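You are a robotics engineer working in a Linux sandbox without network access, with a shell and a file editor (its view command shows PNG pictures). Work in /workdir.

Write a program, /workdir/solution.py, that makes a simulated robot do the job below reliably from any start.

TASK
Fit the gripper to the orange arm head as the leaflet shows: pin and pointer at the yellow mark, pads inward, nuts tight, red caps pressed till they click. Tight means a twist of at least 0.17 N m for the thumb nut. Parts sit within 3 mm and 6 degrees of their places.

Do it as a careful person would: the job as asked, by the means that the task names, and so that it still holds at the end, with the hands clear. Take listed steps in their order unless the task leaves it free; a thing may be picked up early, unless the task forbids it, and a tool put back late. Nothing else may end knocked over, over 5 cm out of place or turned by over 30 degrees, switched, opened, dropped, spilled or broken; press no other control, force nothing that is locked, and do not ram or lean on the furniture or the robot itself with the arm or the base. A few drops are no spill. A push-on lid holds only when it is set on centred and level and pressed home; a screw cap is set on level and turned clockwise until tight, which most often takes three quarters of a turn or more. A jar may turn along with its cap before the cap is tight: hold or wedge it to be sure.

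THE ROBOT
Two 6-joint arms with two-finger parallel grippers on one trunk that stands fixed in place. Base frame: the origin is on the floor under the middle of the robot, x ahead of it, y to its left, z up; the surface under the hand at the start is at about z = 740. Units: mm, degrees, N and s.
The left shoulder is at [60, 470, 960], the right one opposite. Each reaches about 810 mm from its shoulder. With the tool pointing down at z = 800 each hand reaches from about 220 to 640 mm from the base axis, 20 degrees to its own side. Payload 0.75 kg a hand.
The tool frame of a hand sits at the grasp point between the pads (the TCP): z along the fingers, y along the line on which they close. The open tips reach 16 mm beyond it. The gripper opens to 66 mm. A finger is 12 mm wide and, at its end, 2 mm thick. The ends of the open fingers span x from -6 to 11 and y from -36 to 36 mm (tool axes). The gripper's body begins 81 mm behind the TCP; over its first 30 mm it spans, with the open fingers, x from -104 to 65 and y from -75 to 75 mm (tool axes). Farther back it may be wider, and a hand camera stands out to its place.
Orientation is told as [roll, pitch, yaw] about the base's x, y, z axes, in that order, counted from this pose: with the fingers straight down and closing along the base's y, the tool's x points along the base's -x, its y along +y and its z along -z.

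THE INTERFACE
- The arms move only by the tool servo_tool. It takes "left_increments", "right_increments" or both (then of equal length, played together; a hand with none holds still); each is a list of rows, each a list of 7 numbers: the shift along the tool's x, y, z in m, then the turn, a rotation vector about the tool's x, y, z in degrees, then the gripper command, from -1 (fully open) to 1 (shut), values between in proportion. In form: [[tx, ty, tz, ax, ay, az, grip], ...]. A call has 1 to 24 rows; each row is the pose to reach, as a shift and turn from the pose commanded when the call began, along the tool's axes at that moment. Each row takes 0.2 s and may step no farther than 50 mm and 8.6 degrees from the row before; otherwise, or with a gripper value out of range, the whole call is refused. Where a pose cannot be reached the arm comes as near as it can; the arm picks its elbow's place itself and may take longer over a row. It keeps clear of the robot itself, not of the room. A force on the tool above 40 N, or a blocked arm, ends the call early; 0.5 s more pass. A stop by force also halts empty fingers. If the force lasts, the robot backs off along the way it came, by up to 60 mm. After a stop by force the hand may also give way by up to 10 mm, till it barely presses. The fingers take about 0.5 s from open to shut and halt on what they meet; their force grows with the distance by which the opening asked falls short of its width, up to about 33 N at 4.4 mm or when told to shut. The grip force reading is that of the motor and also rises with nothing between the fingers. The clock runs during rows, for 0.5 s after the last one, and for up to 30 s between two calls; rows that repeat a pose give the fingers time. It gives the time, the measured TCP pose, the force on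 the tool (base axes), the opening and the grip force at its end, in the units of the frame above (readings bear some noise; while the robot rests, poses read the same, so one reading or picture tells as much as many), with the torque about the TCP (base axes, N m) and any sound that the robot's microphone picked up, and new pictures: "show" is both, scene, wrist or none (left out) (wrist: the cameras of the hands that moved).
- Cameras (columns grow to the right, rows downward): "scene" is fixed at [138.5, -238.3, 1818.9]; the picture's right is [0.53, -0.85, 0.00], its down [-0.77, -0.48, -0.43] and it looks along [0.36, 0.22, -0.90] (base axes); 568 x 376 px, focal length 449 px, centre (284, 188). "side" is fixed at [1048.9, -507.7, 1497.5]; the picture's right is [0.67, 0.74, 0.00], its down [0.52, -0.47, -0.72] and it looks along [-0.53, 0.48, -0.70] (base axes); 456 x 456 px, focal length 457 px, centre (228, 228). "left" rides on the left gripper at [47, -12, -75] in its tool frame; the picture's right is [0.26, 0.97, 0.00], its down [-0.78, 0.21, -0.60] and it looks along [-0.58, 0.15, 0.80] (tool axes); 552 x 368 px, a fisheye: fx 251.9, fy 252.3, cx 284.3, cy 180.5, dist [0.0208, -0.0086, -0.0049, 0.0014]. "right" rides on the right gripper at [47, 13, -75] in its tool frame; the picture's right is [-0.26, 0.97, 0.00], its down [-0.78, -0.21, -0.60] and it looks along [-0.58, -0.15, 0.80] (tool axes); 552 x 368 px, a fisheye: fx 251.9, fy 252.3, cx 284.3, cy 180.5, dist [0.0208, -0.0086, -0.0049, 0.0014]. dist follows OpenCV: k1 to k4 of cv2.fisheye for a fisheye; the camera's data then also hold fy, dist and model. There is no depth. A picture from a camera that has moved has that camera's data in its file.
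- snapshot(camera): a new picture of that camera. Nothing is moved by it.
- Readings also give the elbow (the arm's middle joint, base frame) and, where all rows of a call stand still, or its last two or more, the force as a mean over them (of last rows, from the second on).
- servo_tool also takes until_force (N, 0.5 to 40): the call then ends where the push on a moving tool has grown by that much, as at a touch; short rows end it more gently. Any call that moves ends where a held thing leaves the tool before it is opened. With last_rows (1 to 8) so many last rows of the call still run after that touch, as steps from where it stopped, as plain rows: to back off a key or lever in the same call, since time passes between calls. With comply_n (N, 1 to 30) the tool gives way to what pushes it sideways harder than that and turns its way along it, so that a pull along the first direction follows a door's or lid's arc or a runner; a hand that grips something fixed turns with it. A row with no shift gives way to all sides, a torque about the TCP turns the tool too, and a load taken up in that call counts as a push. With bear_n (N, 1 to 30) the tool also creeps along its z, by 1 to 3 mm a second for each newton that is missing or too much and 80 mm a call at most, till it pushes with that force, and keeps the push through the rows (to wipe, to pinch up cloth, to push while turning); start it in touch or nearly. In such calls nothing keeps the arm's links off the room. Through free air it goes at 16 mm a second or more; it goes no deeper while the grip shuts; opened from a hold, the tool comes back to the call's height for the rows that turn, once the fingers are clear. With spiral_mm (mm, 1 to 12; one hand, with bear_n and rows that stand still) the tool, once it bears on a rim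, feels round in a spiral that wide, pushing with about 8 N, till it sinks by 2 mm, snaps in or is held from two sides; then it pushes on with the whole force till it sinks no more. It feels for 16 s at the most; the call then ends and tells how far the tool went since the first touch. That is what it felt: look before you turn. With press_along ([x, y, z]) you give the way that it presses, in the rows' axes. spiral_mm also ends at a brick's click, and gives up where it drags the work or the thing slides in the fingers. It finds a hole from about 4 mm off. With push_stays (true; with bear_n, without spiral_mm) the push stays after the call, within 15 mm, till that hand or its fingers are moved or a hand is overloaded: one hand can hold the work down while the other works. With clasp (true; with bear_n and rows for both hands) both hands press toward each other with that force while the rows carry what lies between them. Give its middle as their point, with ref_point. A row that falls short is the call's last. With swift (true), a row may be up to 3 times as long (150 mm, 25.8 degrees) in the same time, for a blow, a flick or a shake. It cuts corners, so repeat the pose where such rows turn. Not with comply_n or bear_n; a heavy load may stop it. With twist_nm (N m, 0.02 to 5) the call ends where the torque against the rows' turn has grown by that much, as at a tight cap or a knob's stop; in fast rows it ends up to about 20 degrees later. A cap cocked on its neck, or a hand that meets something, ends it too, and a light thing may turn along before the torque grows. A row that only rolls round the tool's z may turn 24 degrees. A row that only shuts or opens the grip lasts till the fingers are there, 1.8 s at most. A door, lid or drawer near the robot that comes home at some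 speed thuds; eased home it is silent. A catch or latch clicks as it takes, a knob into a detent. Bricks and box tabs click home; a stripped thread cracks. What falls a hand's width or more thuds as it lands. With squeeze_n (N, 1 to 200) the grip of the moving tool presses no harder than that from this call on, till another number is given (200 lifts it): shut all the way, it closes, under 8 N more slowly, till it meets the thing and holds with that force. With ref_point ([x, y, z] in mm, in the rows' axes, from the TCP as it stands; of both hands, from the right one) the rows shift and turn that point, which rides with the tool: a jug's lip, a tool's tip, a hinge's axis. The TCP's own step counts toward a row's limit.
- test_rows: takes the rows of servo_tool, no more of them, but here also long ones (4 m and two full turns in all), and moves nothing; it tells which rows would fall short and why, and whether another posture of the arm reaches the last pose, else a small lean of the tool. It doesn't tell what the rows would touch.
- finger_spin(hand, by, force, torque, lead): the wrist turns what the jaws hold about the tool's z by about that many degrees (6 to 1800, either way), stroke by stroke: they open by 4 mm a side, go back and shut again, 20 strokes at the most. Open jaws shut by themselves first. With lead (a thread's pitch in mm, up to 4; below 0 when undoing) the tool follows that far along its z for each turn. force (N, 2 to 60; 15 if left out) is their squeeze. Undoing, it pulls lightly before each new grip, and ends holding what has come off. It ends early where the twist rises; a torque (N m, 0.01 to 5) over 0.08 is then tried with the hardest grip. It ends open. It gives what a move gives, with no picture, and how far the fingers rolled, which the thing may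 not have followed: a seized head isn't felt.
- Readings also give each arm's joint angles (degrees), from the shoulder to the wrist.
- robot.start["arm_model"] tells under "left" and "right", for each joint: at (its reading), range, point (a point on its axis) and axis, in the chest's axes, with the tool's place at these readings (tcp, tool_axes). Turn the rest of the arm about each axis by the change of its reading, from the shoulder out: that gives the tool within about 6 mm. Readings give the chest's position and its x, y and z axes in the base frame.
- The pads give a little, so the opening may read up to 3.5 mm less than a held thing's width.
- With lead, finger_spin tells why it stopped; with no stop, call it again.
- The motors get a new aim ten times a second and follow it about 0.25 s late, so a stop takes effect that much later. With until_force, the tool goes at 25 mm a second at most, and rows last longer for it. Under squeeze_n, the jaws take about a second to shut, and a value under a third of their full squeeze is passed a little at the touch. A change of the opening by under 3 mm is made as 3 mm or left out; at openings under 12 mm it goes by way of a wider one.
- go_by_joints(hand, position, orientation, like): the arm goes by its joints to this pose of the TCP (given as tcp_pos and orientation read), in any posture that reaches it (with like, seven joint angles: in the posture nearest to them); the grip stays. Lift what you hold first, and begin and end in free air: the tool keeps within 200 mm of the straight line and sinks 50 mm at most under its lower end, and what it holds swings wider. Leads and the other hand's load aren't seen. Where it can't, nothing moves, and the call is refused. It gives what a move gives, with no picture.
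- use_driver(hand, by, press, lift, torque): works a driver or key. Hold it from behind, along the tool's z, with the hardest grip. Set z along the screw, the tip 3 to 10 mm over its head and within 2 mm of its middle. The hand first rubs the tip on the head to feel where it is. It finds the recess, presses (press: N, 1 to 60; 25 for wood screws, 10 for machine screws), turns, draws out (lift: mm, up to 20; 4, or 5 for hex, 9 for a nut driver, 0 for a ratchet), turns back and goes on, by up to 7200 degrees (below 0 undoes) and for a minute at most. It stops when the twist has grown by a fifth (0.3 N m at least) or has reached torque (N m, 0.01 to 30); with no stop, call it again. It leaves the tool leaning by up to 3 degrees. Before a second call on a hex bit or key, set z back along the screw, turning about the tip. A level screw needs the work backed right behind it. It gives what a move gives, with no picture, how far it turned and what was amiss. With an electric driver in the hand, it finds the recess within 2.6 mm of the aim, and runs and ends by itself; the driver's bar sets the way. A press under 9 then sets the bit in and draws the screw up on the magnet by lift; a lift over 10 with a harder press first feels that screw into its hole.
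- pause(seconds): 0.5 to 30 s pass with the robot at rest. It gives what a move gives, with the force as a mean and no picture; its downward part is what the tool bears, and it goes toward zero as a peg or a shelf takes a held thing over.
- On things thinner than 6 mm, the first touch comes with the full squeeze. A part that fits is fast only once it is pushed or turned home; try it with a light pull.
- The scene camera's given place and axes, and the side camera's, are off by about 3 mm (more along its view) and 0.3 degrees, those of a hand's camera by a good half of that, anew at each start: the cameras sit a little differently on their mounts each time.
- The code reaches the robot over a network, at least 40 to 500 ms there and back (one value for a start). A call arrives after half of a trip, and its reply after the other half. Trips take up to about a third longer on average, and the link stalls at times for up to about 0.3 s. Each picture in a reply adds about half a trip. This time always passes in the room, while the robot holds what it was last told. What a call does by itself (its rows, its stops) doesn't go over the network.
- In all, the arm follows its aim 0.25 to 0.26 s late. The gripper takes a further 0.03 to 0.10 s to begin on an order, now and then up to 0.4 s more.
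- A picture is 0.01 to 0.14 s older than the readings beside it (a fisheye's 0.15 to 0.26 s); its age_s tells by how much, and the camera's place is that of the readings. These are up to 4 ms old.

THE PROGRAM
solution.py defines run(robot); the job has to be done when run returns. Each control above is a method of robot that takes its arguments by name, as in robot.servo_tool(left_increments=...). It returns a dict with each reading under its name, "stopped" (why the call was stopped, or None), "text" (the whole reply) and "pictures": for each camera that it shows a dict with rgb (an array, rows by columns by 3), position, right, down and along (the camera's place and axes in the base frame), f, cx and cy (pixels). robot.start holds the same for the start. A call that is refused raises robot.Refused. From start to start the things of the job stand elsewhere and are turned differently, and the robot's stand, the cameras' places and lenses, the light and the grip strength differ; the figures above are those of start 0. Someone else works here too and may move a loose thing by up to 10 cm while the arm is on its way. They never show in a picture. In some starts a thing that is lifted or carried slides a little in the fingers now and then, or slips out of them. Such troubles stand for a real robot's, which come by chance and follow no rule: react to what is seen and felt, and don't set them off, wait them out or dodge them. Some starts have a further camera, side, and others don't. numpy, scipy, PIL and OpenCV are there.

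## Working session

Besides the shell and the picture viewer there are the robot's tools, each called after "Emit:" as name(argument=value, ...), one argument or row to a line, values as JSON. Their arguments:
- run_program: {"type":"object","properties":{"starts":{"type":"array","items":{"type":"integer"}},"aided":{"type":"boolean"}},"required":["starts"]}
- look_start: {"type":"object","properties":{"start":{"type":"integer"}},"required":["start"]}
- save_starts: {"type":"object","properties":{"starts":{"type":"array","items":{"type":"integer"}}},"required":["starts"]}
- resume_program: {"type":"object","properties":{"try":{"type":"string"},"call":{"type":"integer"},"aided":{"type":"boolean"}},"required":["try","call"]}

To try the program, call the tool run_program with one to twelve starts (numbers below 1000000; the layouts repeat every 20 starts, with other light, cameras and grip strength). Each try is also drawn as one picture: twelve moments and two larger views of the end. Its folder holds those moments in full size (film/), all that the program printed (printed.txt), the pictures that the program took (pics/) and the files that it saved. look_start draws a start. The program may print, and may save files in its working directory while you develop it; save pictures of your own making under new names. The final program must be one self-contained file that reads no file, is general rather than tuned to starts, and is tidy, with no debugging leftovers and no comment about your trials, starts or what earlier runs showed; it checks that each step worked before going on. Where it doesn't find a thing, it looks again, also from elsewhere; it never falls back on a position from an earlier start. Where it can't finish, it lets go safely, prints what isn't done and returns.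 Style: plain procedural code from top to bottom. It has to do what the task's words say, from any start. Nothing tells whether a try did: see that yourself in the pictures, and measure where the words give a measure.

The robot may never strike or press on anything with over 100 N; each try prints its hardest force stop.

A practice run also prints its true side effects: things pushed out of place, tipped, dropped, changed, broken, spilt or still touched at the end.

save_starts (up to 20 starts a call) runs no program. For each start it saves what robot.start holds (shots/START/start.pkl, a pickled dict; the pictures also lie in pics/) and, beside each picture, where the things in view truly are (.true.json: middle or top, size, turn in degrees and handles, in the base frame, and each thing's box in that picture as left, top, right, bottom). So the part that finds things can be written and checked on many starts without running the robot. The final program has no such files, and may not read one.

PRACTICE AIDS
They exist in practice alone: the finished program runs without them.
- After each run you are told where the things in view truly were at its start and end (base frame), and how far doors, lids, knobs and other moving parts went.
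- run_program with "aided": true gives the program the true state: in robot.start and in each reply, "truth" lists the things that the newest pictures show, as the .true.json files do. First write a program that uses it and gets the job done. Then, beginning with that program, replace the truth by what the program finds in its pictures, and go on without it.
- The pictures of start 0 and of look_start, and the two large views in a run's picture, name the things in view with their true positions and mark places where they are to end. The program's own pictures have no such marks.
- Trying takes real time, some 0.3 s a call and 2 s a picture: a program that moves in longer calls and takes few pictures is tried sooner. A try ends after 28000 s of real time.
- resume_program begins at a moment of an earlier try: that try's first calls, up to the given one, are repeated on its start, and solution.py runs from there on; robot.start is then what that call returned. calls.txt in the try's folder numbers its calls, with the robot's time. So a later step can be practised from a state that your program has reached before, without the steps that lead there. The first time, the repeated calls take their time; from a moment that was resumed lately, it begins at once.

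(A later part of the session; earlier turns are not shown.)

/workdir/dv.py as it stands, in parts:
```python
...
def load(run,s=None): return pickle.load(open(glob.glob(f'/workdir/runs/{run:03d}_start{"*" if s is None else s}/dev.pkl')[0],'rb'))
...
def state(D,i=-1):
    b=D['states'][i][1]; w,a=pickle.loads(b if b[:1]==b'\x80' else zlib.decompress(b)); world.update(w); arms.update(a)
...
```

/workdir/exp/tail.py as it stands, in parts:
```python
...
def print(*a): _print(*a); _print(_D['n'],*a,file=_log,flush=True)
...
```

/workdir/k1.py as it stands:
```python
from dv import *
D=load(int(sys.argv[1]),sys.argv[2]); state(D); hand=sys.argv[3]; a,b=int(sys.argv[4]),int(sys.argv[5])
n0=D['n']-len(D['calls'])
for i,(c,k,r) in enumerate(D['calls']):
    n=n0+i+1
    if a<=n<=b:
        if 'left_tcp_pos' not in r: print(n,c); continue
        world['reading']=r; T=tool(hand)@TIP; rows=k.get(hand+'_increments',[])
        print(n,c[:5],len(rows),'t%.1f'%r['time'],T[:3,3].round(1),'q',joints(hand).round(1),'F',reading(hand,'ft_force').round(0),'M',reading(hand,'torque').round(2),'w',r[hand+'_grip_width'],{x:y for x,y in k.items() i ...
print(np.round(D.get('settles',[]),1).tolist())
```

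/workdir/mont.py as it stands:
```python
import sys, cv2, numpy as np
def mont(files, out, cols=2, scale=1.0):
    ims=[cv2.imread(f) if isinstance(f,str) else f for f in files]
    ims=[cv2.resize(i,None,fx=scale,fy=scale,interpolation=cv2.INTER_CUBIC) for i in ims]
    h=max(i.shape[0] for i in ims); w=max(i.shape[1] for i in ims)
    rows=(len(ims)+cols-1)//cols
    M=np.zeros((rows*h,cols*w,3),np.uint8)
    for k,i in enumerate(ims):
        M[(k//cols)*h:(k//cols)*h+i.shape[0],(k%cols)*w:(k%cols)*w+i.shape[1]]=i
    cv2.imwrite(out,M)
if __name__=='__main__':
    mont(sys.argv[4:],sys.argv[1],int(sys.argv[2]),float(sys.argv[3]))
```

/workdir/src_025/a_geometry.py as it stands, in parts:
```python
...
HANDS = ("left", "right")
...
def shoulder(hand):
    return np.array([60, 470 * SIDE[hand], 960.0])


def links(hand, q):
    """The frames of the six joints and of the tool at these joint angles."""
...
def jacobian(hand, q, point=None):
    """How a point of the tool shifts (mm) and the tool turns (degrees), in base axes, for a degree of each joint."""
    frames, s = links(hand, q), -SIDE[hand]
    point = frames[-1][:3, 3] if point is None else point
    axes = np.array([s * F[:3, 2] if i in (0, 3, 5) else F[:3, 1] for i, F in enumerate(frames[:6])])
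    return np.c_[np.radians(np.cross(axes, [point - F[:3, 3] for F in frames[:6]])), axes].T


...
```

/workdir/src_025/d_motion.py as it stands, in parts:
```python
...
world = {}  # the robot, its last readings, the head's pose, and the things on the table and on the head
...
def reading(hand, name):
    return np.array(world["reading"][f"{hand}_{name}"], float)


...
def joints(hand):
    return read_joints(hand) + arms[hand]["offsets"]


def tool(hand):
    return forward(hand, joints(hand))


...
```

```bash
cd /workdir && export OMP_NUM_THREADS=1; cat > x4.py <<'E'
from dv import *
import os
rows=[]
for f in sorted(glob.glob('runs/02[125]_start*/dev.pkl')):
    D=pickle.load(open(f,'rb'))
    if not D['states']: continue
    state(D); C=[c for c in D['calls'] if 'left_tcp_pos' in c[2]]
    for a,b in zip(C,C[1:]):
        for hand in HANDS:
            r=b[1].get(hand+'_increments')
            if not r: continue
            world['reading']=a[2]; q0=joints(hand); T0=tool(hand); w0=reading(hand,'grip_width'); g0=reading(hand,'grip_force'); world['reading']=b[2]; q1=joints(hand); T1=tool(hand)
            dz=(T0[:3,:3]@np.array(r[-1][:3]))[2]*1000
            if dz>20 and len(r)<=8 and g0>20 and q0[1]>45:
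                F=links(hand,q0); P=np.array([np.hypot(*(x[:3,3]-shoulder(hand))[:2]) for x in F])
                arm=(P[1]+P[2])/2+(P[2]+P[3])/2+1.2*(3*P[5]+P[6])/4
                rows.append((w0>30 and w0<45,P[6],arm,f[5:17],hand,w0,dz,(T1-T0)[2,3],q0[1],q0[1]-q1[1],reading(hand,'ft_force')[2],a[2]['time']))
for r in sorted(rows):
    if r[0] or r[1]>660: print('tcp %.0f arm %.0f %s %s w%.0f dz %.0f got %.0f q2 %.0f up %.1f Fz %.0f t%.0f'%r[1:])
E
python x4.py
```

```text
tcp 660 arm 1258 022_start90/ right w12 dz 22 got 0 q2 49 up 0.1 Fz 0 t1328
tcp 660 arm 1240 025_start134 right w17 dz 48 got -0 q2 47 up 0.1 Fz -4 t1372
tcp 661 arm 1245 022_start86/ right w12 dz 30 got 6 q2 48 up 0.3 Fz -2 t1206
tcp 661 arm 1230 022_start89/ right w23 dz 47 got 28 q2 54 up 3.3 Fz -5 t1276
tcp 661 arm 1239 022_start86/ right w12 dz 22 got 0 q2 47 up -0.0 Fz -1 t1219
tcp 662 arm 1243 022_start82/ right w12 dz 20 got 0 q2 47 up -0.0 Fz -1 t1234
tcp 663 arm 1252 025_start137 right w12 dz 28 got 4 q2 48 up 0.3 Fz -2 t1141
tcp 663 arm 1230 025_start136 right w12 dz 22 got 0 q2 46 up 0.1 Fz -1 t1019
tcp 664 arm 1280 025_start131 left w23 dz 39 got 26 q2 60 up 2.4 Fz -4 t517
tcp 665 arm 1224 022_start83/ right w12 dz 25 got 6 q2 45 up 0.0 Fz -2 t1078
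tcp 668 arm 1287 025_start134 right w20 dz 42 got 25 q2 61 up 2.9 Fz -3 t357
tcp 669 arm 1287 025_start136 left w27 dz 49 got 31 q2 60 up 2.7 Fz -4 t190
tcp 670 arm 1288 025_start134 left w23 dz 49 got 24 q2 61 up 2.7 Fz -4 t502
tcp 670 arm 1318 025_start133 right w17 dz 30 got 17 q2 61 up 0.4 Fz -1 t1432
tcp 670 arm 1320 025_start133 right w17 dz 31 got 13 q2 61 up 0.8 Fz -1 t1430
tcp 672 arm 1322 025_start133 right w17 dz 29 got 13 q2 61 up 1.0 Fz -1 t1443
tcp 672 arm 1313 025_start133 right w17 dz 29 got 6 q2 59 up 0.0 Fz -2 t1383
tcp 672 arm 1251 025_start134 right w12 dz 23 got 2 q2 48 up 0.1 Fz -3 t1203
tcp 672 arm 1292 022_start86/ right w20 dz 49 got 26 q2 62 up 2.9 Fz -4 t502
tcp 673 arm 1320 025_start133 right w17 dz 50 got 14 q2 61 up 0.5 Fz -3 t1450
tcp 673 arm 1315 025_start133 right w17 dz 25 got 7 q2 60 up 0.2 Fz -3 t1340
tcp 673 arm 1317 025_start133 right w17 dz 47 got 11 q2 60 up 0.4 Fz -2 t1400
tcp 673 arm 1314 025_start133 right w17 dz 29 got 12 q2 60 up 0.3 Fz -1 t1381
tcp 673 arm 1309 025_start133 right w17 dz 49 got 11 q2 59 up 0.4 Fz -2 t1361
tcp 673 arm 1316 025_start133 right w17 dz 51 got 25 q2 60 up 0.8 Fz 0 t1438
tcp 674 arm 1314 025_start133 right w17 dz 47 got 13 q2 60 up 0.4 Fz -2 t1379
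tcp 674 arm 1315 025_start133 right w17 dz 49 got 17 q2 60 up 0.5 Fz -1 t1390
tcp 674 arm 1312 025_start133 right w17 dz 49 got 16 q2 59 up 0.5 Fz -2 t1371
tcp 674 arm 1318 025_start133 right w17 dz 30 got 7 q2 61 up 1.6 Fz -3 t1326
tcp 674 arm 1314 025_start133 right w17 dz 49 got 7 q2 60 up 0.4 Fz -4 t1355
tcp 675 arm 1316 025_start133 right w17 dz 48 got 11 q2 60 up 0.4 Fz -3 t1337
tcp 675 arm 1315 025_start133 right w17 dz 50 got 9 q2 60 up 0.4 Fz -3 t1347
tcp 675 arm 1335 022_start84/ right w17 dz 37 got 0 q2 66 up 0.2 Fz -3 t1634
tcp 676 arm 1316 025_start133 right w17 dz 29 got 32 q2 60 up 1.5 Fz -3 t1321
tcp 677 arm 1325 025_start133 right w17 dz 88 got 1 q2 62 up -0.2 Fz 3 t1570
tcp 679 arm 1302 022_start81/ right w16 dz 43 got 26 q2 63 up 3.0 Fz -4 t1370
tcp 680 arm 1263 025_start127 left w10 dz 20 got 0 q2 52 up 0.0 Fz -0 t156
tcp 681 arm 1270 025_start133 right w23 dz 43 got 0 q2 51 up -0.1 Fz -10 t830
tcp 693 arm 1310 025_start133 right w21 dz 29 got 28 q2 65 up 3.4 Fz -4 t455
tcp 696 arm 1306 022_start86/ right w17 dz 43 got 27 q2 64 up 3.1 Fz -3 t1411
tcp 700 arm 1324 025_start131 right w23 dz 48 got 23 q2 66 up 2.7 Fz -3 t1180
tcp 707 arm 1312 025_start138 right w50 dz 44 got 23 q2 66 up 2.7 Fz -6 t263
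tcp 708 arm 1305 022_start98/ right w50 dz 48 got 26 q2 65 up 3.4 Fz -5 t328
tcp 466 arm 1176 022_start84/ left w42 dz 56 got 34 q2 54 up 3.2 Fz -8 t391
tcp 518 arm 1101 022_start86/ left w42 dz 59 got 34 q2 45 up 3.6 Fz -8 t392
tcp 518 arm 1198 022_start80/ left w42 dz 22 got 4 q2 54 up 0.5 Fz -7 t350
tcp 519 arm 1131 022_start80/ left w42 dz 60 got 33 q2 48 up 3.3 Fz -8 t384
tcp 519 arm 1105 022_start81/ left w42 dz 51 got 32 q2 45 up 3.6 Fz -8 t348
tcp 521 arm 1213 022_start86/ left w42 dz 22 got 4 q2 55 up 0.5 Fz -8 t357
tcp 523 arm 1189 025_start123 left w42 dz 46 got 35 q2 51 up 3.3 Fz -8 t296
tcp 524 arm 1200 022_start83/ left w42 dz 60 got 33 q2 52 up 2.6 Fz -7 t313
tcp 524 arm 1214 025_start135 left w42 dz 23 got 6 q2 54 up 0.7 Fz -8 t401
tcp 544 arm 1065 025_start127 left w42 dz 53 got 33 q2 46 up 4.1 Fz -8 t329
tcp 565 arm 1236 025_start131 left w42 dz 45 got 33 q2 55 up 3.0 Fz -8 t309
tcp 579 arm 1181 025_start134 left w42 dz 54 got 34 q2 49 up 3.4 Fz -8 t298
tcp 588 arm 1290 025_start135 left w42 dz 42 got 30 q2 63 up 3.0 Fz -7 t388
tcp 590 arm 1189 025_start133 left w32 dz 57 got 33 q2 57 up 4.1 Fz -8 t347
tcp 590 arm 1289 022_start89/ left w42 dz 67 got 43 q2 64 up 2.9 Fz -8 t316
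tcp 610 arm 1253 022_start86/ left w42 dz 66 got 36 q2 57 up 3.5 Fz -8 t339
tcp 614 arm 1257 022_start81/ left w42 dz 50 got 38 q2 58 up 3.3 Fz -7 t301
tcp 617 arm 1214 022_start88/ left w42 dz 38 got 3 q2 46 up 0.1 Fz -7 t332
tcp 618 arm 1217 022_start89/ left w42 dz 31 got 9 q2 46 up 0.8 Fz -6 t326
tcp 619 arm 1219 022_start89/ left w42 dz 37 got 12 q2 46 up 0.4 Fz -7 t328
tcp 619 arm 1224 025_start137 left w42 dz 39 got -0 q2 47 up -0.1 Fz -6 t448
tcp 620 arm 1226 022_start80/ left w42 dz 50 got 14 q2 47 up -0.0 Fz -8 t406
tcp 620 arm 1222 022_start90/ left w42 dz 29 got 5 q2 46 up 0.5 Fz -6 t382
tcp 620 arm 1266 022_start84/ left w42 dz 71 got 36 q2 58 up 2.6 Fz -8 t347
tcp 620 arm 1219 022_start89/ left w42 dz 22 got 0 q2 47 up 0.0 Fz -6 t361
tcp 620 arm 1224 025_start137 left w42 dz 22 got 5 q2 46 up 0.8 Fz -6 t426
tcp 620 arm 1222 022_start82/ left w42 dz 31 got 6 q2 46 up 0.6 Fz -7 t357
tcp 621 arm 1210 022_start89/ left w42 dz 65 got 3 q2 46 up 0.4 Fz -7 t345
tcp 621 arm 1221 022_start81/ left w42 dz 25 got 1 q2 46 up 0.2 Fz -6 t363
tcp 621 arm 1221 022_start82/ left w42 dz 28 got 9 q2 46 up 1.1 Fz -5 t359
tcp 621 arm 1227 022_start81/ left w42 dz 25 got 2 q2 48 up 0.0 Fz -6 t373
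tcp 621 arm 1222 022_start80/ left w42 dz 26 got 1 q2 47 up 0.0 Fz -6 t444
tcp 621 arm 1220 022_start90/ left w42 dz 25 got 2 q2 46 up 0.2 Fz -5 t380
tcp 622 arm 1225 022_start80/ left w42 dz 24 got 4 q2 46 up 1.0 Fz -5 t398
tcp 622 arm 1217 022_start80/ left w42 dz 20 got 17 q2 46 up 0.8 Fz -8 t430
tcp 622 arm 1215 022_start90/ left w42 dz 66 got 5 q2 46 up 0.7 Fz -8 t401
tcp 622 arm 1221 022_start80/ left w42 dz 66 got 6 q2 47 up 0.6 Fz -7 t428
tcp 622 arm 1228 022_start82/ left w42 dz 23 got 0 q2 48 up 0.0 Fz -5 t368
tcp 623 arm 1225 022_start86/ left w42 dz 33 got 4 q2 46 up 0.5 Fz -7 t407
tcp 623 arm 1227 022_start86/ left w42 dz 23 got 1 q2 48 up -0.0 Fz -7 t421
tcp 624 arm 1225 022_start84/ left w42 dz 23 got -0 q2 47 up -0.0 Fz -5 t421
tcp 625 arm 1228 022_start84/ left w42 dz 34 got 10 q2 47 up 1.4 Fz -5 t405
tcp 628 arm 1238 022_start88/ left w42 dz 59 got 32 q2 55 up 2.9 Fz -7 t310
tcp 653 arm 1265 025_start127 left w42 dz 30 got 6 q2 52 up 0.5 Fz -7 t339
tcp 654 arm 1298 025_start137 left w32 dz 61 got 37 q2 63 up 3.5 Fz -9 t367
tcp 655 arm 1269 025_start127 left w42 dz 40 got 2 q2 54 up 0.2 Fz -9 t350
tcp 657 arm 1302 022_start90/ left w32 dz 57 got 35 q2 64 up 4.0 Fz -7 t327
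tcp 661 arm 1272 022_start80/ left w42 dz 59 got 37 q2 58 up 3.2 Fz -8 t335
tcp 663 arm 1307 025_start138 left w42 dz 68 got 32 q2 65 up 3.5 Fz -8 t326
tcp 664 arm 1313 022_start82/ left w32 dz 61 got 37 q2 65 up 3.7 Fz -7 t304
tcp 680 arm 1313 025_start125 left w42 dz 62 got 32 q2 66 up 3.8 Fz -9 t280
tcp 704 arm 1335 025_start139 left w42 dz 75 got 5 q2 67 up 0.3 Fz -15 t398
tcp 706 arm 1310 025_start138 right w32 dz 68 got 1 q2 66 up 0.6 Fz -16 t408
```

```bash
cd /workdir && export OMP_NUM_THREADS=1; cat > x5.py <<'E'
from dv import *
def taus(hand):
    q=joints(hand); J=jacobian(hand,q); return np.degrees(J[:3].T@reading(hand,'ft_force'))/1000+J[3:].T@reading(hand,'torque'),q
def armlev(hand,q):
    F=links(hand,q); P=np.array([np.hypot(*(x[:3,3]-shoulder(hand))[:2]) for x in F]); return (P[1]+P[2])/2+(P[2]+P[3])/2+1.2*(3*P[5]+P[6])/4,P[6]
if __name__=='__main__':
  for s,hand,a,b in ((138,'right',242,250),(139,'left',192,200)):
    D=load(25,s); state(D)
    for i in range(a-1,b):
        c=D['calls'][i]
        if 'left_tcp_pos' in c[2]:
            world['reading']=c[2]; t,q=taus(hand); print(s,i+1,t,q.round(1),'%.0f %.0f'%armlev(hand,q))
  rows=[]
  for f in sorted(glob.glob('runs/02[25]_start*/dev.pkl')):
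    D=pickle.load(open(f,'rb'))
    if not D['states']: continue
    state(D); best={}
    for i,c in enumerate(D['calls']):
        for hand in HANDS:
            if hand+'_increments' in c[1]:
                world['reading']=c[2]; t,q=taus(hand); a,p=armlev(hand,q); r=(t[1]+a*0.008,t[1],a,p,i+1,reading(hand,'grip_width'),c[2]['time'])
                best[hand]=max(best.get(hand,(0,)),r)
    print(f[5:17],*['%s tot %.1f ext %.1f arm %.0f tcp %.0f call %d w%.0f t%.0f|'%(h,*best[h]) for h in HANDS])
E
python x5.py
```

```text
138 242 [ 0.67 -0.8   1.12  0.1   1.04  0.04] [57.5 65.6 48.5  4.3 24.2 -5.9] 1310 705
138 243 [ 0.77  0.46  1.33  0.01  0.86 -0.07] [57.5 65.6 48.5  3.9 23.8 -5.8] 1310 706
138 244 [ 0.76 -1.58 -0.63  0.05  0.02  0.01] [57.4 65.6 48.3  4.6 23.9 -6.2] 1310 706
138 245 [-0.56  4.35 -2.95  0.01 -3.2   0.01] [57.4 65.  48.8  4.2 25.6 -5.9] 1308 702
138 247 [ 0.26  0.6  -0.01  0.02  0.    0.03] [57.4 64.7 49.2  4.3 26.2 -6. ] 1306 699
138 248 [ 1.09  0.64  0.45  0.05  0.32 -0.03] [57.4 64.2 49.4  3.5 27.9 -5.1] 1304 695
138 249 [-0.39 -0.15  0.03 -0.17  0.18 -0.06] [57.4 63.8 50.   3.2 28.3 -4.6] 1301 693
138 250 [ 0.08  0.06  0.14 -0.07  0.23 -0.03] [57.4 63.3 50.5  2.5 29.8 -3.7] 1298 688
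139 192 [ 0.   -1.29 -0.3  -0.11  0.24 -0.08] [ 22.   67.2  38.5 -10.7  38.9  18.1] 1335 705
139 193 [ 0.27 -0.69 -0.84 -0.02 -0.51 -0.04] [ 22.1  67.3  38.8 -11.2  38.6  18.7] 1334 705
139 194 [-0.74 -1.07 -0.73 -0.35 -0.08 -0.05] [ 22.2  67.3  38.5 -11.1  39.3  18.7] 1335 704
139 195 [ 0.4   6.97  1.35  0.2  -1.59 -0.02] [ 22.1  67.1  37.4 -10.4  42.6  17.6] 1335 700
139 197 [ 0.21  0.98  0.42  0.07  0.11 -0.01] [ 22.2  66.8  38.2 -10.1  43.6  17.4] 1332 694
139 198 [-0.01  1.48  0.63  0.04  0.01 -0.  ] [22.1 66.5 38.  -9.9 45.3 16.4] 1331 691
139 199 [ 0.04  2.07  1.29  0.09  0.46 -0.  ] [22.1 66.5 36.4 -9.5 48.8 15.5] 1333 687
139 200 [ 0.41  1.94  0.93  0.15  0.08 -0.01] [22.1 66.3 35.7 -9.2 51.6 14.8] 1332 682
022_start80/ left tot 21.7 ext 12.4 arm 1162 tcp 581 call 441 w23 t961| right tot 17.5 ext 7.7 arm 1221 tcp 606 call 313 w23 t652|
022_start81/ left tot 17.9 ext 8.6 arm 1158 tcp 581 call 462 w23 t995| right tot 18.8 ext 9.0 arm 1226 tcp 607 call 260 w23 t524|
022_start82/ left tot 18.0 ext 8.8 arm 1149 tcp 582 call 497 w23 t980| right tot 17.7 ext 8.3 arm 1175 tcp 608 call 308 w23 t560|
022_start83/ left tot 16.8 ext 7.9 arm 1113 tcp 520 call 378 w23 t796| right tot 16.9 ext 7.6 arm 1166 tcp 608 call 244 w23 t488|
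022_start84/ left tot 17.3 ext 8.0 arm 1162 tcp 586 call 444 w23 t934| right tot 14.2 ext 4.5 arm 1217 tcp 605 call 292 w23 t580|
022_start86/ left tot 19.5 ext 10.2 arm 1155 tcp 583 call 446 w23 t939| right tot 17.9 ext 8.5 arm 1171 tcp 608 call 317 w23 t645|
022_start87/ left tot 10.9 ext 1.2 arm 1212 tcp 589 call 12 w66 t24| right tot 10.9 ext 1.5 arm 1176 tcp 569 call 41 w66 t77|
022_start88/ left tot 18.3 ext 9.5 arm 1095 tcp 574 call 480 w23 t937| right tot 18.2 ext 8.8 arm 1171 tcp 607 call 308 w23 t562|
022_start89/ left tot 19.9 ext 10.7 arm 1154 tcp 582 call 445 w23 t842| right tot 21.4 ext 11.9 arm 1184 tcp 612 call 305 w23 t556|
022_start90/ left tot 18.7 ext 9.5 arm 1147 tcp 581 call 467 w23 t948| right tot 19.4 ext 10.1 arm 1170 tcp 605 call 323 w23 t628|
022_start93/ left tot 11.0 ext 1.7 arm 1162 tcp 555 call 352 w66 t928| right tot 12.5 ext 2.3 arm 1272 tcp 619 call 94 w10 t199|
022_start98/ left tot 11.4 ext 2.5 arm 1112 tcp 472 call 150 w50 t287| right tot 12.0 ext 1.6 arm 1299 tcp 706 call 172 w50 t330|
025_start123 left tot 17.5 ext 8.7 arm 1107 tcp 519 call 411 w23 t774| right tot 16.5 ext 6.9 arm 1209 tcp 610 call 255 w23 t467|
025_start125 left tot 18.2 ext 8.9 arm 1161 tcp 591 call 306 w23 t535| right tot 12.6 ext 2.8 arm 1221 tcp 633 call 700 w17 t1297|
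025_start127 left tot 16.0 ext 5.9 arm 1269 tcp 655 call 191 w42 t351| right tot 20.0 ext 10.6 arm 1171 tcp 577 call 297 w23 t522|
025_start131 left tot 19.4 ext 10.4 arm 1130 tcp 527 call 425 w23 t860| right tot 12.5 ext 2.0 arm 1320 tcp 697 call 566 w23 t1182|
025_start132 left tot 21.8 ext 12.2 arm 1201 tcp 623 call 255 w23 t432| right tot 10.8 ext 1.0 arm 1225 tcp 638 call 193 w20 t337|
025_start133 left tot 14.4 ext 4.3 arm 1265 tcp 665 call 205 w32 t369| right tot 21.3 ext 11.7 arm 1199 tcp 605 call 330 w23 t569|
025_start134 left tot 19.2 ext 9.8 arm 1181 tcp 626 call 270 w23 t520| right tot 12.7 ext 2.8 arm 1240 tcp 660 call 662 w17 t1373|
025_start135 left tot 20.1 ext 10.7 arm 1181 tcp 583 call 490 w23 t936| right tot 21.9 ext 12.3 arm 1201 tcp 606 call 336 w23 t624|
025_start136 left tot 19.2 ext 10.3 arm 1115 tcp 521 call 434 w23 t753| right tot 19.8 ext 10.1 arm 1208 tcp 610 call 267 w23 t449|
025_start137 left tot 17.8 ext 9.1 arm 1092 tcp 577 call 448 w23 t875| right tot 19.9 ext 10.2 arm 1212 tcp 608 call 314 w23 t595|
025_start138 left tot 14.0 ext 3.6 arm 1302 tcp 664 call 193 w42 t327| right tot 14.8 ext 4.3 arm 1308 tcp 702 call 245 w32 t409|
025_start139 left tot 17.7 ext 7.0 arm 1335 tcp 700 call 195 w42 t400| right tot 10.7 ext 1.3 arm 1176 tcp 619 call 31 w66 t64|
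```

```bash
cd /workdir && export OMP_NUM_THREADS=1; python k1.py 25 135 right 333 338 | head -6 | cut -c1-200;  python k1.py 25 132 left 253 257 | head -5 | cut -c1-200; python k1.py 25 125 left 150 175 | head -26 | cut -c1-200; grep -n "==== body" -A8 runs/025_start125/log.txt | cut -c1-150
```

```text
333 servo 1 t619.6 [488.3 -40.5 889.4] q [ 42.6  44.5  52.4   8.2  67.1 -28.7] F [ 1. -0.  2.] M [ 0.06  0.15 -0.02] w 23.2 {}  
334 servo 5 t621.3 [488.5 -40.5 889.3] q [ 42.6  44.5  52.5   8.4  66.9 -29. ] F [ 4.  2. 10.] M [-0.15  0.2  -0.06] w 23.2 {}  
335 servo 5 t623.0 [488.3 -40.4 889.3] q [46.9 43.7 53.9 -5.9 65.4 19. ] F [-6. -7.  1.] M [0.25 0.02 0.05] w 23.2 {}  
336 servo 3 t624.4 [487.7 -40.7 890.3] q [46.8 43.9 53.3 -5.5 66.1 18.6] F [ -5.  -6. -20.] M [ 0.04 -0.18  0.05] w 23.2 {}  
337 servo 1 t625.3 [488.2 -40.5 890. ] q [46.9 43.6 54.  -5.9 65.3 19. ] F [6. 7. 2.] M [-0.14  0.19  0.05] w 23.2 {}  
338 servo 3 t626.6 [486.8 -40.2 889.9] q [46.9 43.5 54.2 -5.5 65.3 18.8] F [ 0. -0. -2.] M [ 0.02 -0.03 -0.04] w 31.2 {}  
253 servo 7 t429.4 [482.4   9.3 890. ] q [ 50.9  44.5  53.9 -12.1  60.4  30.2] F [ 2. -2.  8.] M [ 0.14  0.11 -0.07] w 22.8 {}  
254 servo 5 t431.0 [482.1   9.1 890.1] q [ 45.1  43.5  55.6   8.6  58.4 -22.2] F [-5.  4. -0.] M [-0.14 -0.03  0.12] w 23.0 {}  
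255 servo 3 t432.2 [481.6   9.3 890.6] q [ 45.2  43.5  55.5   8.5  58.7 -22.3] F [ -2.   2. -20.] M [-0.2  -0.12 -0.06] w 23.0 {}  
256 servo 1 t433.1 [482.1   9.1 890.2] q [ 45.2  43.6  55.4   8.5  58.6 -22.2] F [ 1. -2. -1.] M [ 0.1   0.18 -0.05] w 23.0 {}  
257 servo 3 t434.5 [482.6  10.5 889.8] q [ 45.   43.6  55.5   8.5  58.7 -22.3] F [-3.  3. -1.] M [-0.02 -0.03 -0.03] w 30.9 {}  
150 servo 2 t271.9 [698.9 221.7 789. ] q [ 29.8  63.   44.7 -41.   48.   68.7] F [-2.  1. -2.] M [ 0.01 -0.04 -0.01] w 55.9 {}  
151 servo 2 t273.2 [693.2 224.5 777.1] q [ 29.8  63.1  46.5 -41.1  47.5  68.2] F [-2.  1.  1.] M [ 0.   -0.05 -0.03] w 55.9 {}  
152 servo 1 t274.1 [692.5 225.4 776.6] q [ 29.8  63.1  46.5 -41.   47.8  68.2] F [-6.  3.  2.] M [-0.03 -0.06 -0.05] w 55.9 {}  
153 servo 4 t275.7 [698.4 222.4 768. ] q [ 29.8  65.   45.1 -42.5  46.2  70.5] F [-6.  4.  1.] M [0.   0.09 0.03] w 55.9 {}  
154 servo 2 t276.7 [697.8 223.4 766. ] q [ 29.8  65.1  45.2 -42.7  46.3  70.6] F [ 2. -1.  1.] M [-0.01 -0.04  0.01] w 55.9 {}  
155 servo 2 t277.8 [695.  223.3 761. ] q [ 29.8  65.2  45.7 -42.3  46.1  70.6] F [-4.  2.  3.] M [-0.02 -0.04  0.  ] w 55.9 {}  
156 servo 2 t278.8 [697.8 221.7 764.8] q [ 29.8  65.2  45.2 -42.4  45.9  70.3] F [-8.  4.  2.] M [ 0.   -0.04 -0.02] w 55.9 {}  
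157 servo 4 t280.4 [698.8 221.7 764.9] q [ 29.8  65.5  44.5 -42.1  46.1  69.9] F [-1. -1.  3.] M [0.14 0.12 0.2 ] w 41.7 {}  
158 servo 5 t282.0 [698.5 222.3 797. ] q [ 29.8  61.7  46.1 -41.3  47.7  68.2] F [11. -5. -9.] M [-0.04 -0.04 -0.01] w 41.7 {}  
159 snapshot
160 servo 24 t288.4 [630.8 321.2 860.3] q [ 20.   52.1  43.6 -14.9  79.1 -12.5] F [ 7. -2. -5.] M [-0.05 -0.08  0.05] w 41.7 {}  
161 servo 24 t293.9 [513.3 374.2 882.6] q [   5.5   48.1   51.4   15.9  108.8 -118.1] F [11. -1. -4.] M [ 0.05 -0.02  0.05] w 41.7 {}  
162 servo 15 t297.6 [490.2 379.8 787.6] q [   2.    56.3   59.    21.6  102.  -150.7] F [-4. -0. -3.] M [0.   0.01 0.04] w 41.7 {}  
163 snapshot
164 servo 2 t299.3 [489.7 380.4 780.8] q [   1.9   57.1   58.8   21.6  101.6 -150.8] F [-7. -0. -3.] M [ 0.04  0.04 -0.02] w 41.7 {}  
165 servo 5 t300.9 [489.1 380.3 770.9] q [   1.9   58.4   58.5   21.5  101.1 -151. ] F [-8. -0. -3.] M [-0.01  0.07  0.02] w 41.7 {}  
166 servo 7 t302.9 [491.6 380.1 765.3] q [   1.9   59.    58.2   21.5  100.1 -151.4] F [-8.  0.  1.] M [ 0.1  -0.19  0.08] w 41.7 {}  
167 servo 3 t304.4 [492.  379.6 765.6] q [   1.9   59.    58.1   21.7  100.1 -151.5] F [-4. -1.  1.] M [0.07 0.04 0.01] w 55.8 {}  
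168 servo 8 t306.6 [515.6 395.  801.9] q [   0.3   60.5   47.1   21.5  108.8 -149.4] F [-10.  -1.   2.] M [ 0.01 -0.11 -0.01] w 55.8 {}  
169 snapshot
170 servo 24 t313.0 [481.4 382.6 912.6] q [11.6 25.9 79.6  0.2 84.8 -0.6] F [ 7. -1. -1.] M [-0.03  0.02 -0.06] w 55.8 {}  
171 servo 1 t313.8 [481.3 382.6 912.6] q [11.7 25.8 79.8  0.1 84.6 -0.4] F [ 5. -1. -0.] M [-0.02  0.06 -0.03] w 55.8 {}  
172 servo 2 t315.0 [481.5 382.5 912.6] q [11.8 25.7 79.9 -0.2 84.3 -0.2] F [ 6. -1. -1.] M [-0.05  0.03 -0.09] w 65.6 {}  
173 snapshot
174 servo 1 t318.5 [481.1 382.3 912.8] q [11.8 25.6 80.  -0.2 84.3 -0.1] F [ 4.  1. -1.] M [-0.01 -0.06 -0.06] w 55.8 {}  
175 servo 9 t320.9 [492.4 379.8 786.4] q [ 13.3  29.2 100.6  -5.7  46.1  47.2] F [-0.  1.  1.] M [-0.04  0.01 -0.04] w 55.8 {}  
66: 144 choose ==== body <696.0 221.6 738.7 y106.9 t0.0> left lean42 cost11.5 RELAY<492.6 381.5 740.0 y-60.0 t0.0> t260
67- 148 part v34 0.79 [ 0.3  1.4  0.3 -0.  -0.  -0.1] TRUE 696 226 774 y107 t0
68- 159 load v35 f0.66 (tight 0.66 wide 0.69) [ 0.1  1.1  0.2 -0.2  0.4 -0.1] w41.7 t0.4 TRUE 697 226 806 y107 t0
69- 163 load v36 f0.72 (tight 0.72 wide 0.71) [-0.1 -0.3 -0.3  0.3  0.3  0.1] w41.7 t0.1 TRUE 499 372 797 y-60 t0
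70- 165 lower 6.0 () -> 5.0 xy[-0.9 -1.8]
71- 166 lower -1.0 (1.5,) -> -0.6 xy[0.7 0.5]
72- 169 part v37 0.81 [ 1.6  0.7  0.  -0.   0.   0.1] TRUE 500 372 774 y-60 t0
73- 173 note_parts v38 bo0.80(493,380)
74: 173 choose ==== body <493.7 380.9 739.4 y-59.8 t0.0> left lean6 cost6.2  t315
75- 176 part v39 0.87 [ 0.5  0.4 -1.  -0.   0.   0.2] TRUE 500 372 774 y-60 t0
76- 186 load v40 f0.75 (tight 0.75 wide 0.75) [-0.3  0.8 -0.8  0.1  0.5  0.2] w41.7 t0.5 TRUE 500 372 805 y-60 t0
77- 192 load v41 f0.75 (tight 0.75 wide 0.74) [ 0.1 -0.1 -0.1  0.1  0.2  0. ] w41.7 t0.6 TRUE 441 62 924 y-90 t1
78- 192 measure_head f0.86 [ 0.2 -0.   0.6  0.   0.2  0.1]
79- 195 lower 28.0 () -> 25.3 xy[0.8 0. ]
80- 196 lower 23.0 (2.5,) -> 18.0 xy[-0.5 -1. ]
81- 196 enter True TRUE 439 64 905 y-90 t0
82- 197 lower 9.0 (2,) -> 5.0 xy[-0.5 -0.6]
```

```bash
cd /workdir && sed -n '/==== cap/,$p' runs/025_start135/log.txt | cut -c1-170 | head -70
```

```text
 664 choose ==== cap <614.4 -313.4 739.9 y0.0 t0.0> right lean12 cost22.9 RELAY<439.4 -23.7 840.1 y74.3 t0.0> t1310
 669 part v96 0.83 [ 1.6  1.  -0.1  0.  -0.   0. ] TRUE 618 -311 748 y25 t0
 675 load v97 f0.65 (tight 0.65 wide 0.74) [-2.   0.2 -0.1  0.  -0.  -0. ] w16.8 t0.3 TRUE 617 -313 775 y26 t1
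 678 load v98 f0.71 (tight 0.71 wide 0.70) [-0.   0.   0.3  0.  -0.  -0. ] w16.8 t0.2 TRUE 439 -21 873 y60 t1
 681 lower 6.0 () -> 6.1 xy[-0.1 -0.2]
 682 lower -1.0 (1.5,) -> -1.5 xy[-0.9 -0. ]
 685 part v99 0.79 [-0.9 -1.7 -0.2  0.  -0.   0. ] TRUE 440 -25 848 y60 t0
 685 choose ==== cap <438.5 -25.4 839.9 y74.3 t0.0> left lean72 cost20.2  t1349
 692 part v100 0.10 [ 6.4 16.9  0.   0.   0.  -0. ] TRUE 440 -25 848 y60 t0
692 Trying again: the cap is not where it was seen
 692 choose ==== cap <438.5 -25.4 839.9 y14.3 t0.0> left lean78 cost19.9  t1372
 696 part v101 0.00 [61.  12.1  0.  -0.   0.   0. ] TRUE 440 -25 848 y60 t0
696 Trying again: the cap is not where it was seen
 696 choose ==== cap <438.5 -25.4 839.9 y14.3 t0.0> right lean72 cost20.3  t1387
 702 part v102 0.13 [ 14.6 -13.   -0.2  -0.   -0.    0. ] TRUE 440 -25 848 y60 t0
702 Trying again: the cap is not where it was seen
 702 choose ==== cap <438.5 -25.4 839.9 y14.3 t0.0> left lean66 cost21.3  t1413
 708 part v103 0.38 [ 0.1 -0.2 -0.1  0.   0.   0. ] TRUE 440 -25 848 y60 t0
708 Trying again: the cap is not where it was seen
 713 note_parts v104 ca0.73(535,-130)
 713 choose ==== cap <535.7 -130.5 739.9 y0.0 t0.0> right lean12 cost22.9 RELAY<439.4 -23.7 840.1 y74.3 t0.0> t1462
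 717 part v105 0.79 [ 0.3  0.4 -0.3 -0.  -0.   0. ] TRUE 537 -129 748 y-62 t0
 724 load v106 f0.68 (tight 0.68 wide 0.71) [-1.1  0.3  0.3 -0.  -0.  -0. ] w17.0 t0.6 TRUE 538 -129 776 y-62 t0
 726 load v107 f0.65 (tight 0.65 wide 0.65) [ 0.2  0.  -0.2  0.   0.  -0. ] w17.0 t0.4 TRUE 438 -23 871 y-44 t0
 728 lower 6.0 () -> 15.3 xy[ 2.8 -1.3]
 729 lower -1.0 (1.5,) -> 14.7 xy[ 5.7 -1.9]
 730 lower 40.0 (0,) -> 29.4 xy[-0.8  0.2]
730 Trying again: something is in the way of the cap
 732 load v108 f0.84 (tight 0.56 wide 0.84) [-0.2 -0.  -0.6 -0.3  4.   0.1] w16.8 t4.6 TRUE 327 -7 763 y-57 t6
 735 lower 6.0 () -> 8.2 xy[-0.7  0.4]
 736 lower -1.0 (1.5,) -> -1.8 xy[ 1. -0.]
 739 part v109 0.79 [-0.6 -0.6 -0.2 -0.  -0.   0. ] TRUE 330 -1 748 y-57 t0
 744 note_parts v110 ca0.80(329,-1)
 744 choose ==== cap <329.6 -1.8 739.9 y0.0 t0.0> left lean12 cost23.6 RELAY<440.5 64.3 840.1 y-75.7 t0.0> t1526
 748 part v111 0.89 [ 1.2 -0.  -0.4 -0.  -0.   0. ] TRUE 330 -1 748 y-57 t0
 756 load v112 f0.70 (tight 0.70 wide 0.73) [-0.5  1.2  0.4  0.  -0.  -0. ] w17.0 t0.3 TRUE 329 0 778 y-58 t0
 759 load v113 f0.69 (tight 0.69 wide 0.69) [-0.1  0.   0.3  0.  -0.  -0. ] w17.0 t0.1 TRUE 443 68 869 y-72 t0
 762 lower 6.0 () -> 7.4 xy[2.8 1.6]
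 763 lower -1.0 (1.5,) -> -0.9 xy[0.7 0.6]
 766 part v114 0.81 [-0.2  0.5 -0.1 -0.  -0.   0. ] TRUE 441 66 848 y-73 t0
 766 choose ==== cap <440.3 64.9 839.9 y-75.7 t0.0> left lean90 cost23.6  t1564
 771 part v115 0.00 [111.5 -20.1   0.   -0.   -0.   -0. ] TRUE 441 66 848 y-73 t0
771 Trying again: the cap is not where it was seen
 771 choose ==== cap <440.3 64.9 839.9 y-10.7 t0.0> left lean84 cost23.4  t1578
 775 part v116 0.00 [ 56.5 -12.9   0.   -0.   -0.   -0. ] TRUE 441 66 848 y-73 t0
775 Not done: cap, cap (the cap is not where it was seen)
778 calls 778 views 117 cpu 208 time 1594.6 settle [1.12 1.39]
```

```bash
cd /workdir && sed -n '/==== finger/,$p' runs/025_start131/log.txt | cut -c1-170 | head -120
```

```text
 521 choose ==== finger <373.8 -113.1 739.8 y-74.1 t0.0> left lean30 cost5.3  t1095
 524 part v75 0.85 [ 0.3 -0.1 -0.1 -0.  -0.  -0.2] TRUE 365 -112 767 y-74 t0
 531 load v76 f0.74 (tight 0.74 wide 0.75) [-1.   1.   0.4  0.2 -0.  -0.1] w12.0 t0.5 TRUE 365 -111 796 y-74 t1
 536 load v77 f0.78 (tight 0.78 wide 0.80) [ 0.   0.   0.1  0.1 -0.  -0.1] w12.0 t0.5 TRUE 524 121 952 y-90 t0
 536 measure_head f0.74 [-0.6 -0.7 -1.6 -0.4 -0.   0.4]
 537 lower 24.0 () -> 23.6 xy[ 0.1 -0.2]
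 538 lower 19.0 (2.5,) -> 13.3 xy[-1.7 -1.5]
 538 enter True TRUE 523 122 939 y-90 t1
 539 lower 4.3 (2,) -> 3.3 xy[-0.9 -0.3]
 540 lower -1.0 (np.int64(2),) -> 1.7 xy[-0.3  0.5]
 541 lower -1.0 (np.int64(2),) -> 1.6 xy[0.  0.4]
 542 lower -1.0 (np.int64(4),) -> 1.7 xy[0.3 0.3]
 543 lower -1.0 (np.int64(6),) -> 1.7 xy[0.4 0.4]
 544 lower -1.0 (np.int64(8),) -> 1.8 xy[0.4 0.3]
 545 lower 1.8 (0,) -> 2.0 xy[ 0.7 -0.4]
 548 measure_head f0.74 [-0.7 -0.6 -2.2 -0.4  0.1  0.4]
 548 locate v78 0.84 [-0.  -0.   1.6] e [0.84 0.84 0.84 0.41] c [0.8  0.8  0.81 0.46] TRUE 524 120 927 y-90 t0
 553 note_parts v79 ca0.78(613,-115) fi0.74(659,-53)
 553 choose ==== finger <659.9 -53.6 739.7 y-80.3 t0.0> right lean-42 cost11.7 RELAY<323.1 4.0 740.0 y60.0 t0.0> t1158
 558 part v80 0.83 [-0.6  0.8 -0.5 -0.   0.   0.1] TRUE 652 -49 767 y-80 t0
 567 load v81 f0.76 (tight 0.76 wide 0.77) [-0.9  1.1  1.3  0.1 -0.   0.1] w23.0 t0.9 TRUE 649 -51 791 y-80 t1
 572 load v82 f0.76 (tight 0.76 wide 0.77) [-0.1 -0.1  0.5  0.  -0.1  0.1] w23.0 t1.0 TRUE 329 7 794 y60 t1
 575 lower 6.0 () -> 8.4 xy[ 0.3 -0.7]
 576 lower -1.0 (1.5,) -> -1.1 xy[ 2.4 -0.2]
 579 part v83 0.85 [ 2.3  2.  -0.3  0.   0.  -0.4] TRUE 331 6 767 y60 t0
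 584 note_parts v84 fi0.78(324,6) ca0.59(473,-206)
 584 choose ==== finger <324.9 6.6 739.8 y59.1 t0.0> left lean6 cost6.3  t1225
 588 part v85 0.88 [ 0.2  0.1 -0.1  0.   0.   0.2] TRUE 331 6 767 y60 t0
 594 load v86 f0.66 (tight 0.66 wide 0.73) [-0.4  0.7  0.1 -0.1  0.   0.2] w23.0 t0.3 TRUE 330 8 795 y60 t0
 599 load v87 f0.70 (tight 0.70 wide 0.80) [-0.   0.   0.1 -0.1  0.  -0. ] w23.0 t0.4 TRUE 455 121 954 y91 t1
 599 measure_head f0.76 [-0.2 -0.1 -0.8 -0.2 -0.2  0.1]
 600 lower 24.0 () -> 27.9 xy[-0.3 -0.6]
 601 lower 19.0 (2.5,) -> 15.0 xy[2.  1.8]
 601 enter True TRUE 453 122 941 y90 t1
 602 lower 6.0 (2,) -> 1.5 xy[0.8 0.3]
 603 lower -1.0 (np.int64(2),) -> 1.2 xy[ 0.4 -0.4]
 604 lower 1.2 (0,) -> 1.2 xy[ 0.3 -0.4]
 607 measure_head f0.77 [-0.3  0.4 -1.  -0.1 -0.3  0.1]
 607 locate v88 0.84 [ 0.1 -0.2  1.2] e [0.84 0.84 0.72 0.73] c [0.64 0.64 0.59 0.59] TRUE 455 121 927 y90 t0
 612 note_parts v89 ca0.80(611,-116)
 612 choose ==== cap <611.8 -116.2 739.8 y0.0 t0.0> right lean30 cost19.3 RELAY<443.1 72.2 840.0 y54.6 t0.0> t1280
 616 part v90 0.78 [ 0.1 -0.5 -0.3 -0.  -0.   0. ] TRUE 613 -110 748 y-9 t0
 624 load v91 f0.82 (tight 0.63 wide 0.82) [-1.9  0.6  3.4  0.1 -1.  -0.1] w16.6 t1.0 TRUE 614 -110 777 y-9 t0
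 627 load v92 f0.79 (tight 0.79 wide 0.80) [ 0.1  0.  -0.2  0.   0.  -0. ] w16.6 t0.3 TRUE 437 78 873 y-4 t1
 630 lower 6.0 () -> 8.6 xy[0.4 0.7]
 631 lower -1.0 (1.5,) -> -0.6 xy[1.8 0.8]
 634 part v93 0.73 [ 0.2  1.3 -0.1 -0.  -0.   0. ] TRUE 441 77 848 y-4 t0
 634 choose ==== cap <443.4 73.5 839.9 y54.6 t0.0> left lean66 cost16.2  t1319
 639 part v94 0.57 [-1.2 -1.2  0.4  0.  -0.  -0. ] TRUE 441 77 848 y-4 t0
 646 load v95 f0.61 (tight 0.41 wide 0.61) [-1.6  1.2  0.8  0.   3.5  0.1] w16.8 t3.3 TRUE 441 77 877 y-4 t0
 652 load v96 f0.91 (tight 0.71 wide 0.91) [-1.4  0.6  1.5 -0.  -8.   0.1] w16.8 t7.8 TRUE 532 120 938 y-150 t3
 652 measure_head f0.62 [-1.3 -1.2  0.3  0.2 -0.6  0.3]
 654 load v97 f0.73 (tight 0.73 wide 0.78) [ 0.1 -0.   0.  -0.   0.   0. ] w16.8 t1.9 TRUE 534 123 939 y-150 t4
 654 measure_head f0.66 [-1.1 -1.8  0.4  0.3 -0.7  0.1]
 656 lower 12.5 () -> 9.4 xy[-0.3 -1.1]
 657 lower 7.5 (2.5,) -> 8.0 xy[0.9 0.4]
 658 lower 6.5 (4,) -> 1.8 xy[0.9 0.2]
 658 enter True TRUE 532 121 922 y-150 t6
 659 lower 0.8 (6,) -> 0.9 xy[0.9 0.3]
 660 lower -0.1 (12,) -> 0.7 xy[0.4 0.4]
 661   [heard] snap
 661 lower -0.3 (16,) -> -0.8 xy[-0.4  0.3]
 662 lower -0.8 (0,) -> -1.4 xy[-0.2  0.6]
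 663   [heard] pop
 665 measure_head f0.68 [-0.6 -1.  -0.6 -0.1 -0.2  0.3]
 665 locate v98 0.74 [ 0.1 -0.   2.2] e [0.74 0.74 0.41] c [0.93 0.93 0.48] TRUE 533 121 922 y-136 t0
665 Trying again: the cap is not down in its seat
 665 choose ==== cap <535.8 115.6 913.9 y-0.4 t0.0> left lean78 cost17.8  t1390
 668 measure_head f0.77 [-1.2 -0.9  0.3  0.2 -0.1  0.2]
 668 locate v99 0.58 [-1.2 -0.4 -0. ] e [0.86] c [0.37] TRUE 533 121 922 y-136 t0
 674 load v100 f0.79 (tight 0.53 wide 0.79) [ 2.2  0.  -3.8 -0.1 -7.9  0.5] w17.0 t7.7 TRUE 531 121 946 y-136 t0
 676 load v101 f0.71 (tight 0.71 wide 0.71) [-0.4 -0.3  0.2 -0.  -0.   0.1] w17.0 t1.5 TRUE 534 118 938 y-136 t6
 676 measure_head f0.63 [-1.2 -0.6  0.5  0.1 -0.7  0.5]
 678 lower 12.5 () -> 12.9 xy[-0.2  0.3]
 679 lower 7.5 (2.5,) -> 7.6 xy[-0.5  0.5]
 680 lower 6.1 (4,) -> 7.5 xy[-0.1  0.9]
 680 enter False TRUE 532 115 928 y-136 t8
 681 lower 9.0 (0,) -> 7.5 xy[0.2 0.7]
 682 load v102 f0.63 (tight 0.63 wide 0.66) [ 0.   0.1 -0.1 -0.  -0.   0.1] w17.0 t1.2 TRUE 533 115 936 y-136 t8
 682 measure_head f0.63 [-1.1 -0.8  0.4  0.2 -0.7  0.5]
 683 lower 12.5 () -> 11.8 xy[-0.1  1.9]
 684 lower 11.3 () -> 9.7 xy[-0.   0.3]
 685 lower 7.5 (2.5,) -> 7.7 xy[-0.2  0.2]
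 686 lower 6.2 (4,) -> 7.7 xy[0.2 0.3]
 686 enter False TRUE 532 115 928 y-136 t7
 687 lower 8.8 (0,) -> 8.8 xy[ 0.  -0.3]
 688 load v103 f0.55 (tight 0.55 wide 0.67) [ 0.   0.1  0.  -0.  -0.   0. ] w17.0 t0.5 TRUE 531 115 938 y-136 t8
 688 measure_head f0.61 [-0.8 -0.6  0.4  0.3 -0.7  0.4]
 689 lower 12.5 () -> 15.1 xy[0.2 0.7]
 690 lower 7.5 (2.5,) -> 7.6 xy[0.2 0.1]
 691 lower 6.1 (4,) -> 7.5 xy[ 0.4 -0.1]
 691 enter False TRUE 532 115 928 y-135 t8
 692 lower 9.0 (0,) -> 8.0 xy[0.1 0.6]
 693 load v104 f0.62 (tight 0.62 wide 0.73) [-0.   0.2  0.  -0.   0.   0. ] w17.0 t1.7 TRUE 532 115 937 y-136 t8
 693 measure_head f0.60 [-1.  -0.9 -0.2  0.2 -0.7  0.4]
 694 lower 12.5 () -> 14.5 xy[ 0.3 -0.4]
 695 lower 7.5 (2.5,) -> 8.3 xy[ 0.5 -0.3]
 696 lower 6.8 (4,) -> 8.2 xy[0.7 0.1]
 696 enter False TRUE 532 115 929 y-135 t8
 697 lower 8.3 (0,) -> 6.4 xy[0.3 0.6]
 700 load v105 f0.78 (tight 0.53 wide 0.78) [-2.2 -0.4 -0.9  0.2 -1.8 -0.8] w17.0 t2.0 TRUE 532 117 936 y-136 t8
 700 measure_head f0.60 [-0.7 -0.8  0.6  0.2 -0.7  0.5]
 703 load v106 f0.56 (tight 0.56 wide 0.70) [ 0.   0.1 -0.1  0.  -0.   0. ] w17.0 t0.8 TRUE 532 116 935 y-136 t10
 703 measure_head f0.59 [-1.  -0.6  0.4  0.1 -0.8  0.3]
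 704 lower 12.5 () -> 15.4 xy[-0.2  0.6]
 705 lower 7.5 (2.5,) -> 9.9 xy[-0.1  1.1]
 706 lower 8.4 (4,) -> 9.7 xy[0. 1.]
 706 enter False TRUE 532 115 928 y-136 t10
 707 lower 6.8 (0,) -> 6.5 xy[-0.2  1.4]
 708 load v107 f0.67 (tight 0.67 wide 0.67) [ 0.1 -0.1 -0.2  0.   0.  -0. ] w17.0 t0.9 TRUE 533 115 935 y-136 t10
 708 measure_head f0.58 [-0.8 -0.4  0.4  0.1 -0.8  0.3]
 709 lower 12.5 () -> 14.4 xy[0.6 1.5]
 710 lower 12.5 () -> 10.2 xy[0.5 0.1]
 711 lower 7.5 (2.5,) -> 9.9 xy[0.6 0.5]
 712 lower 8.4 (4,) -> 9.9 xy[0.7 0.5]
 712 enter False TRUE 532 115 928 y-136 t11
 713 lower 6.6 (0,) -> 6.8 xy[-0.2 -0. ]
 714 load v108 f0.62 (tight 0.62 wide 0.61) [-0.1 -0.1  0.3 -0.   0.   0. ] w17.0 t1.3 TRUE 532 115 936 y-136 t11
 714 measure_head f0.59 [-1.  -0.7  0.   0.1 -0.7  0.2]
 715 lower 12.5 () -> 14.8 xy[-1.  1.]
```

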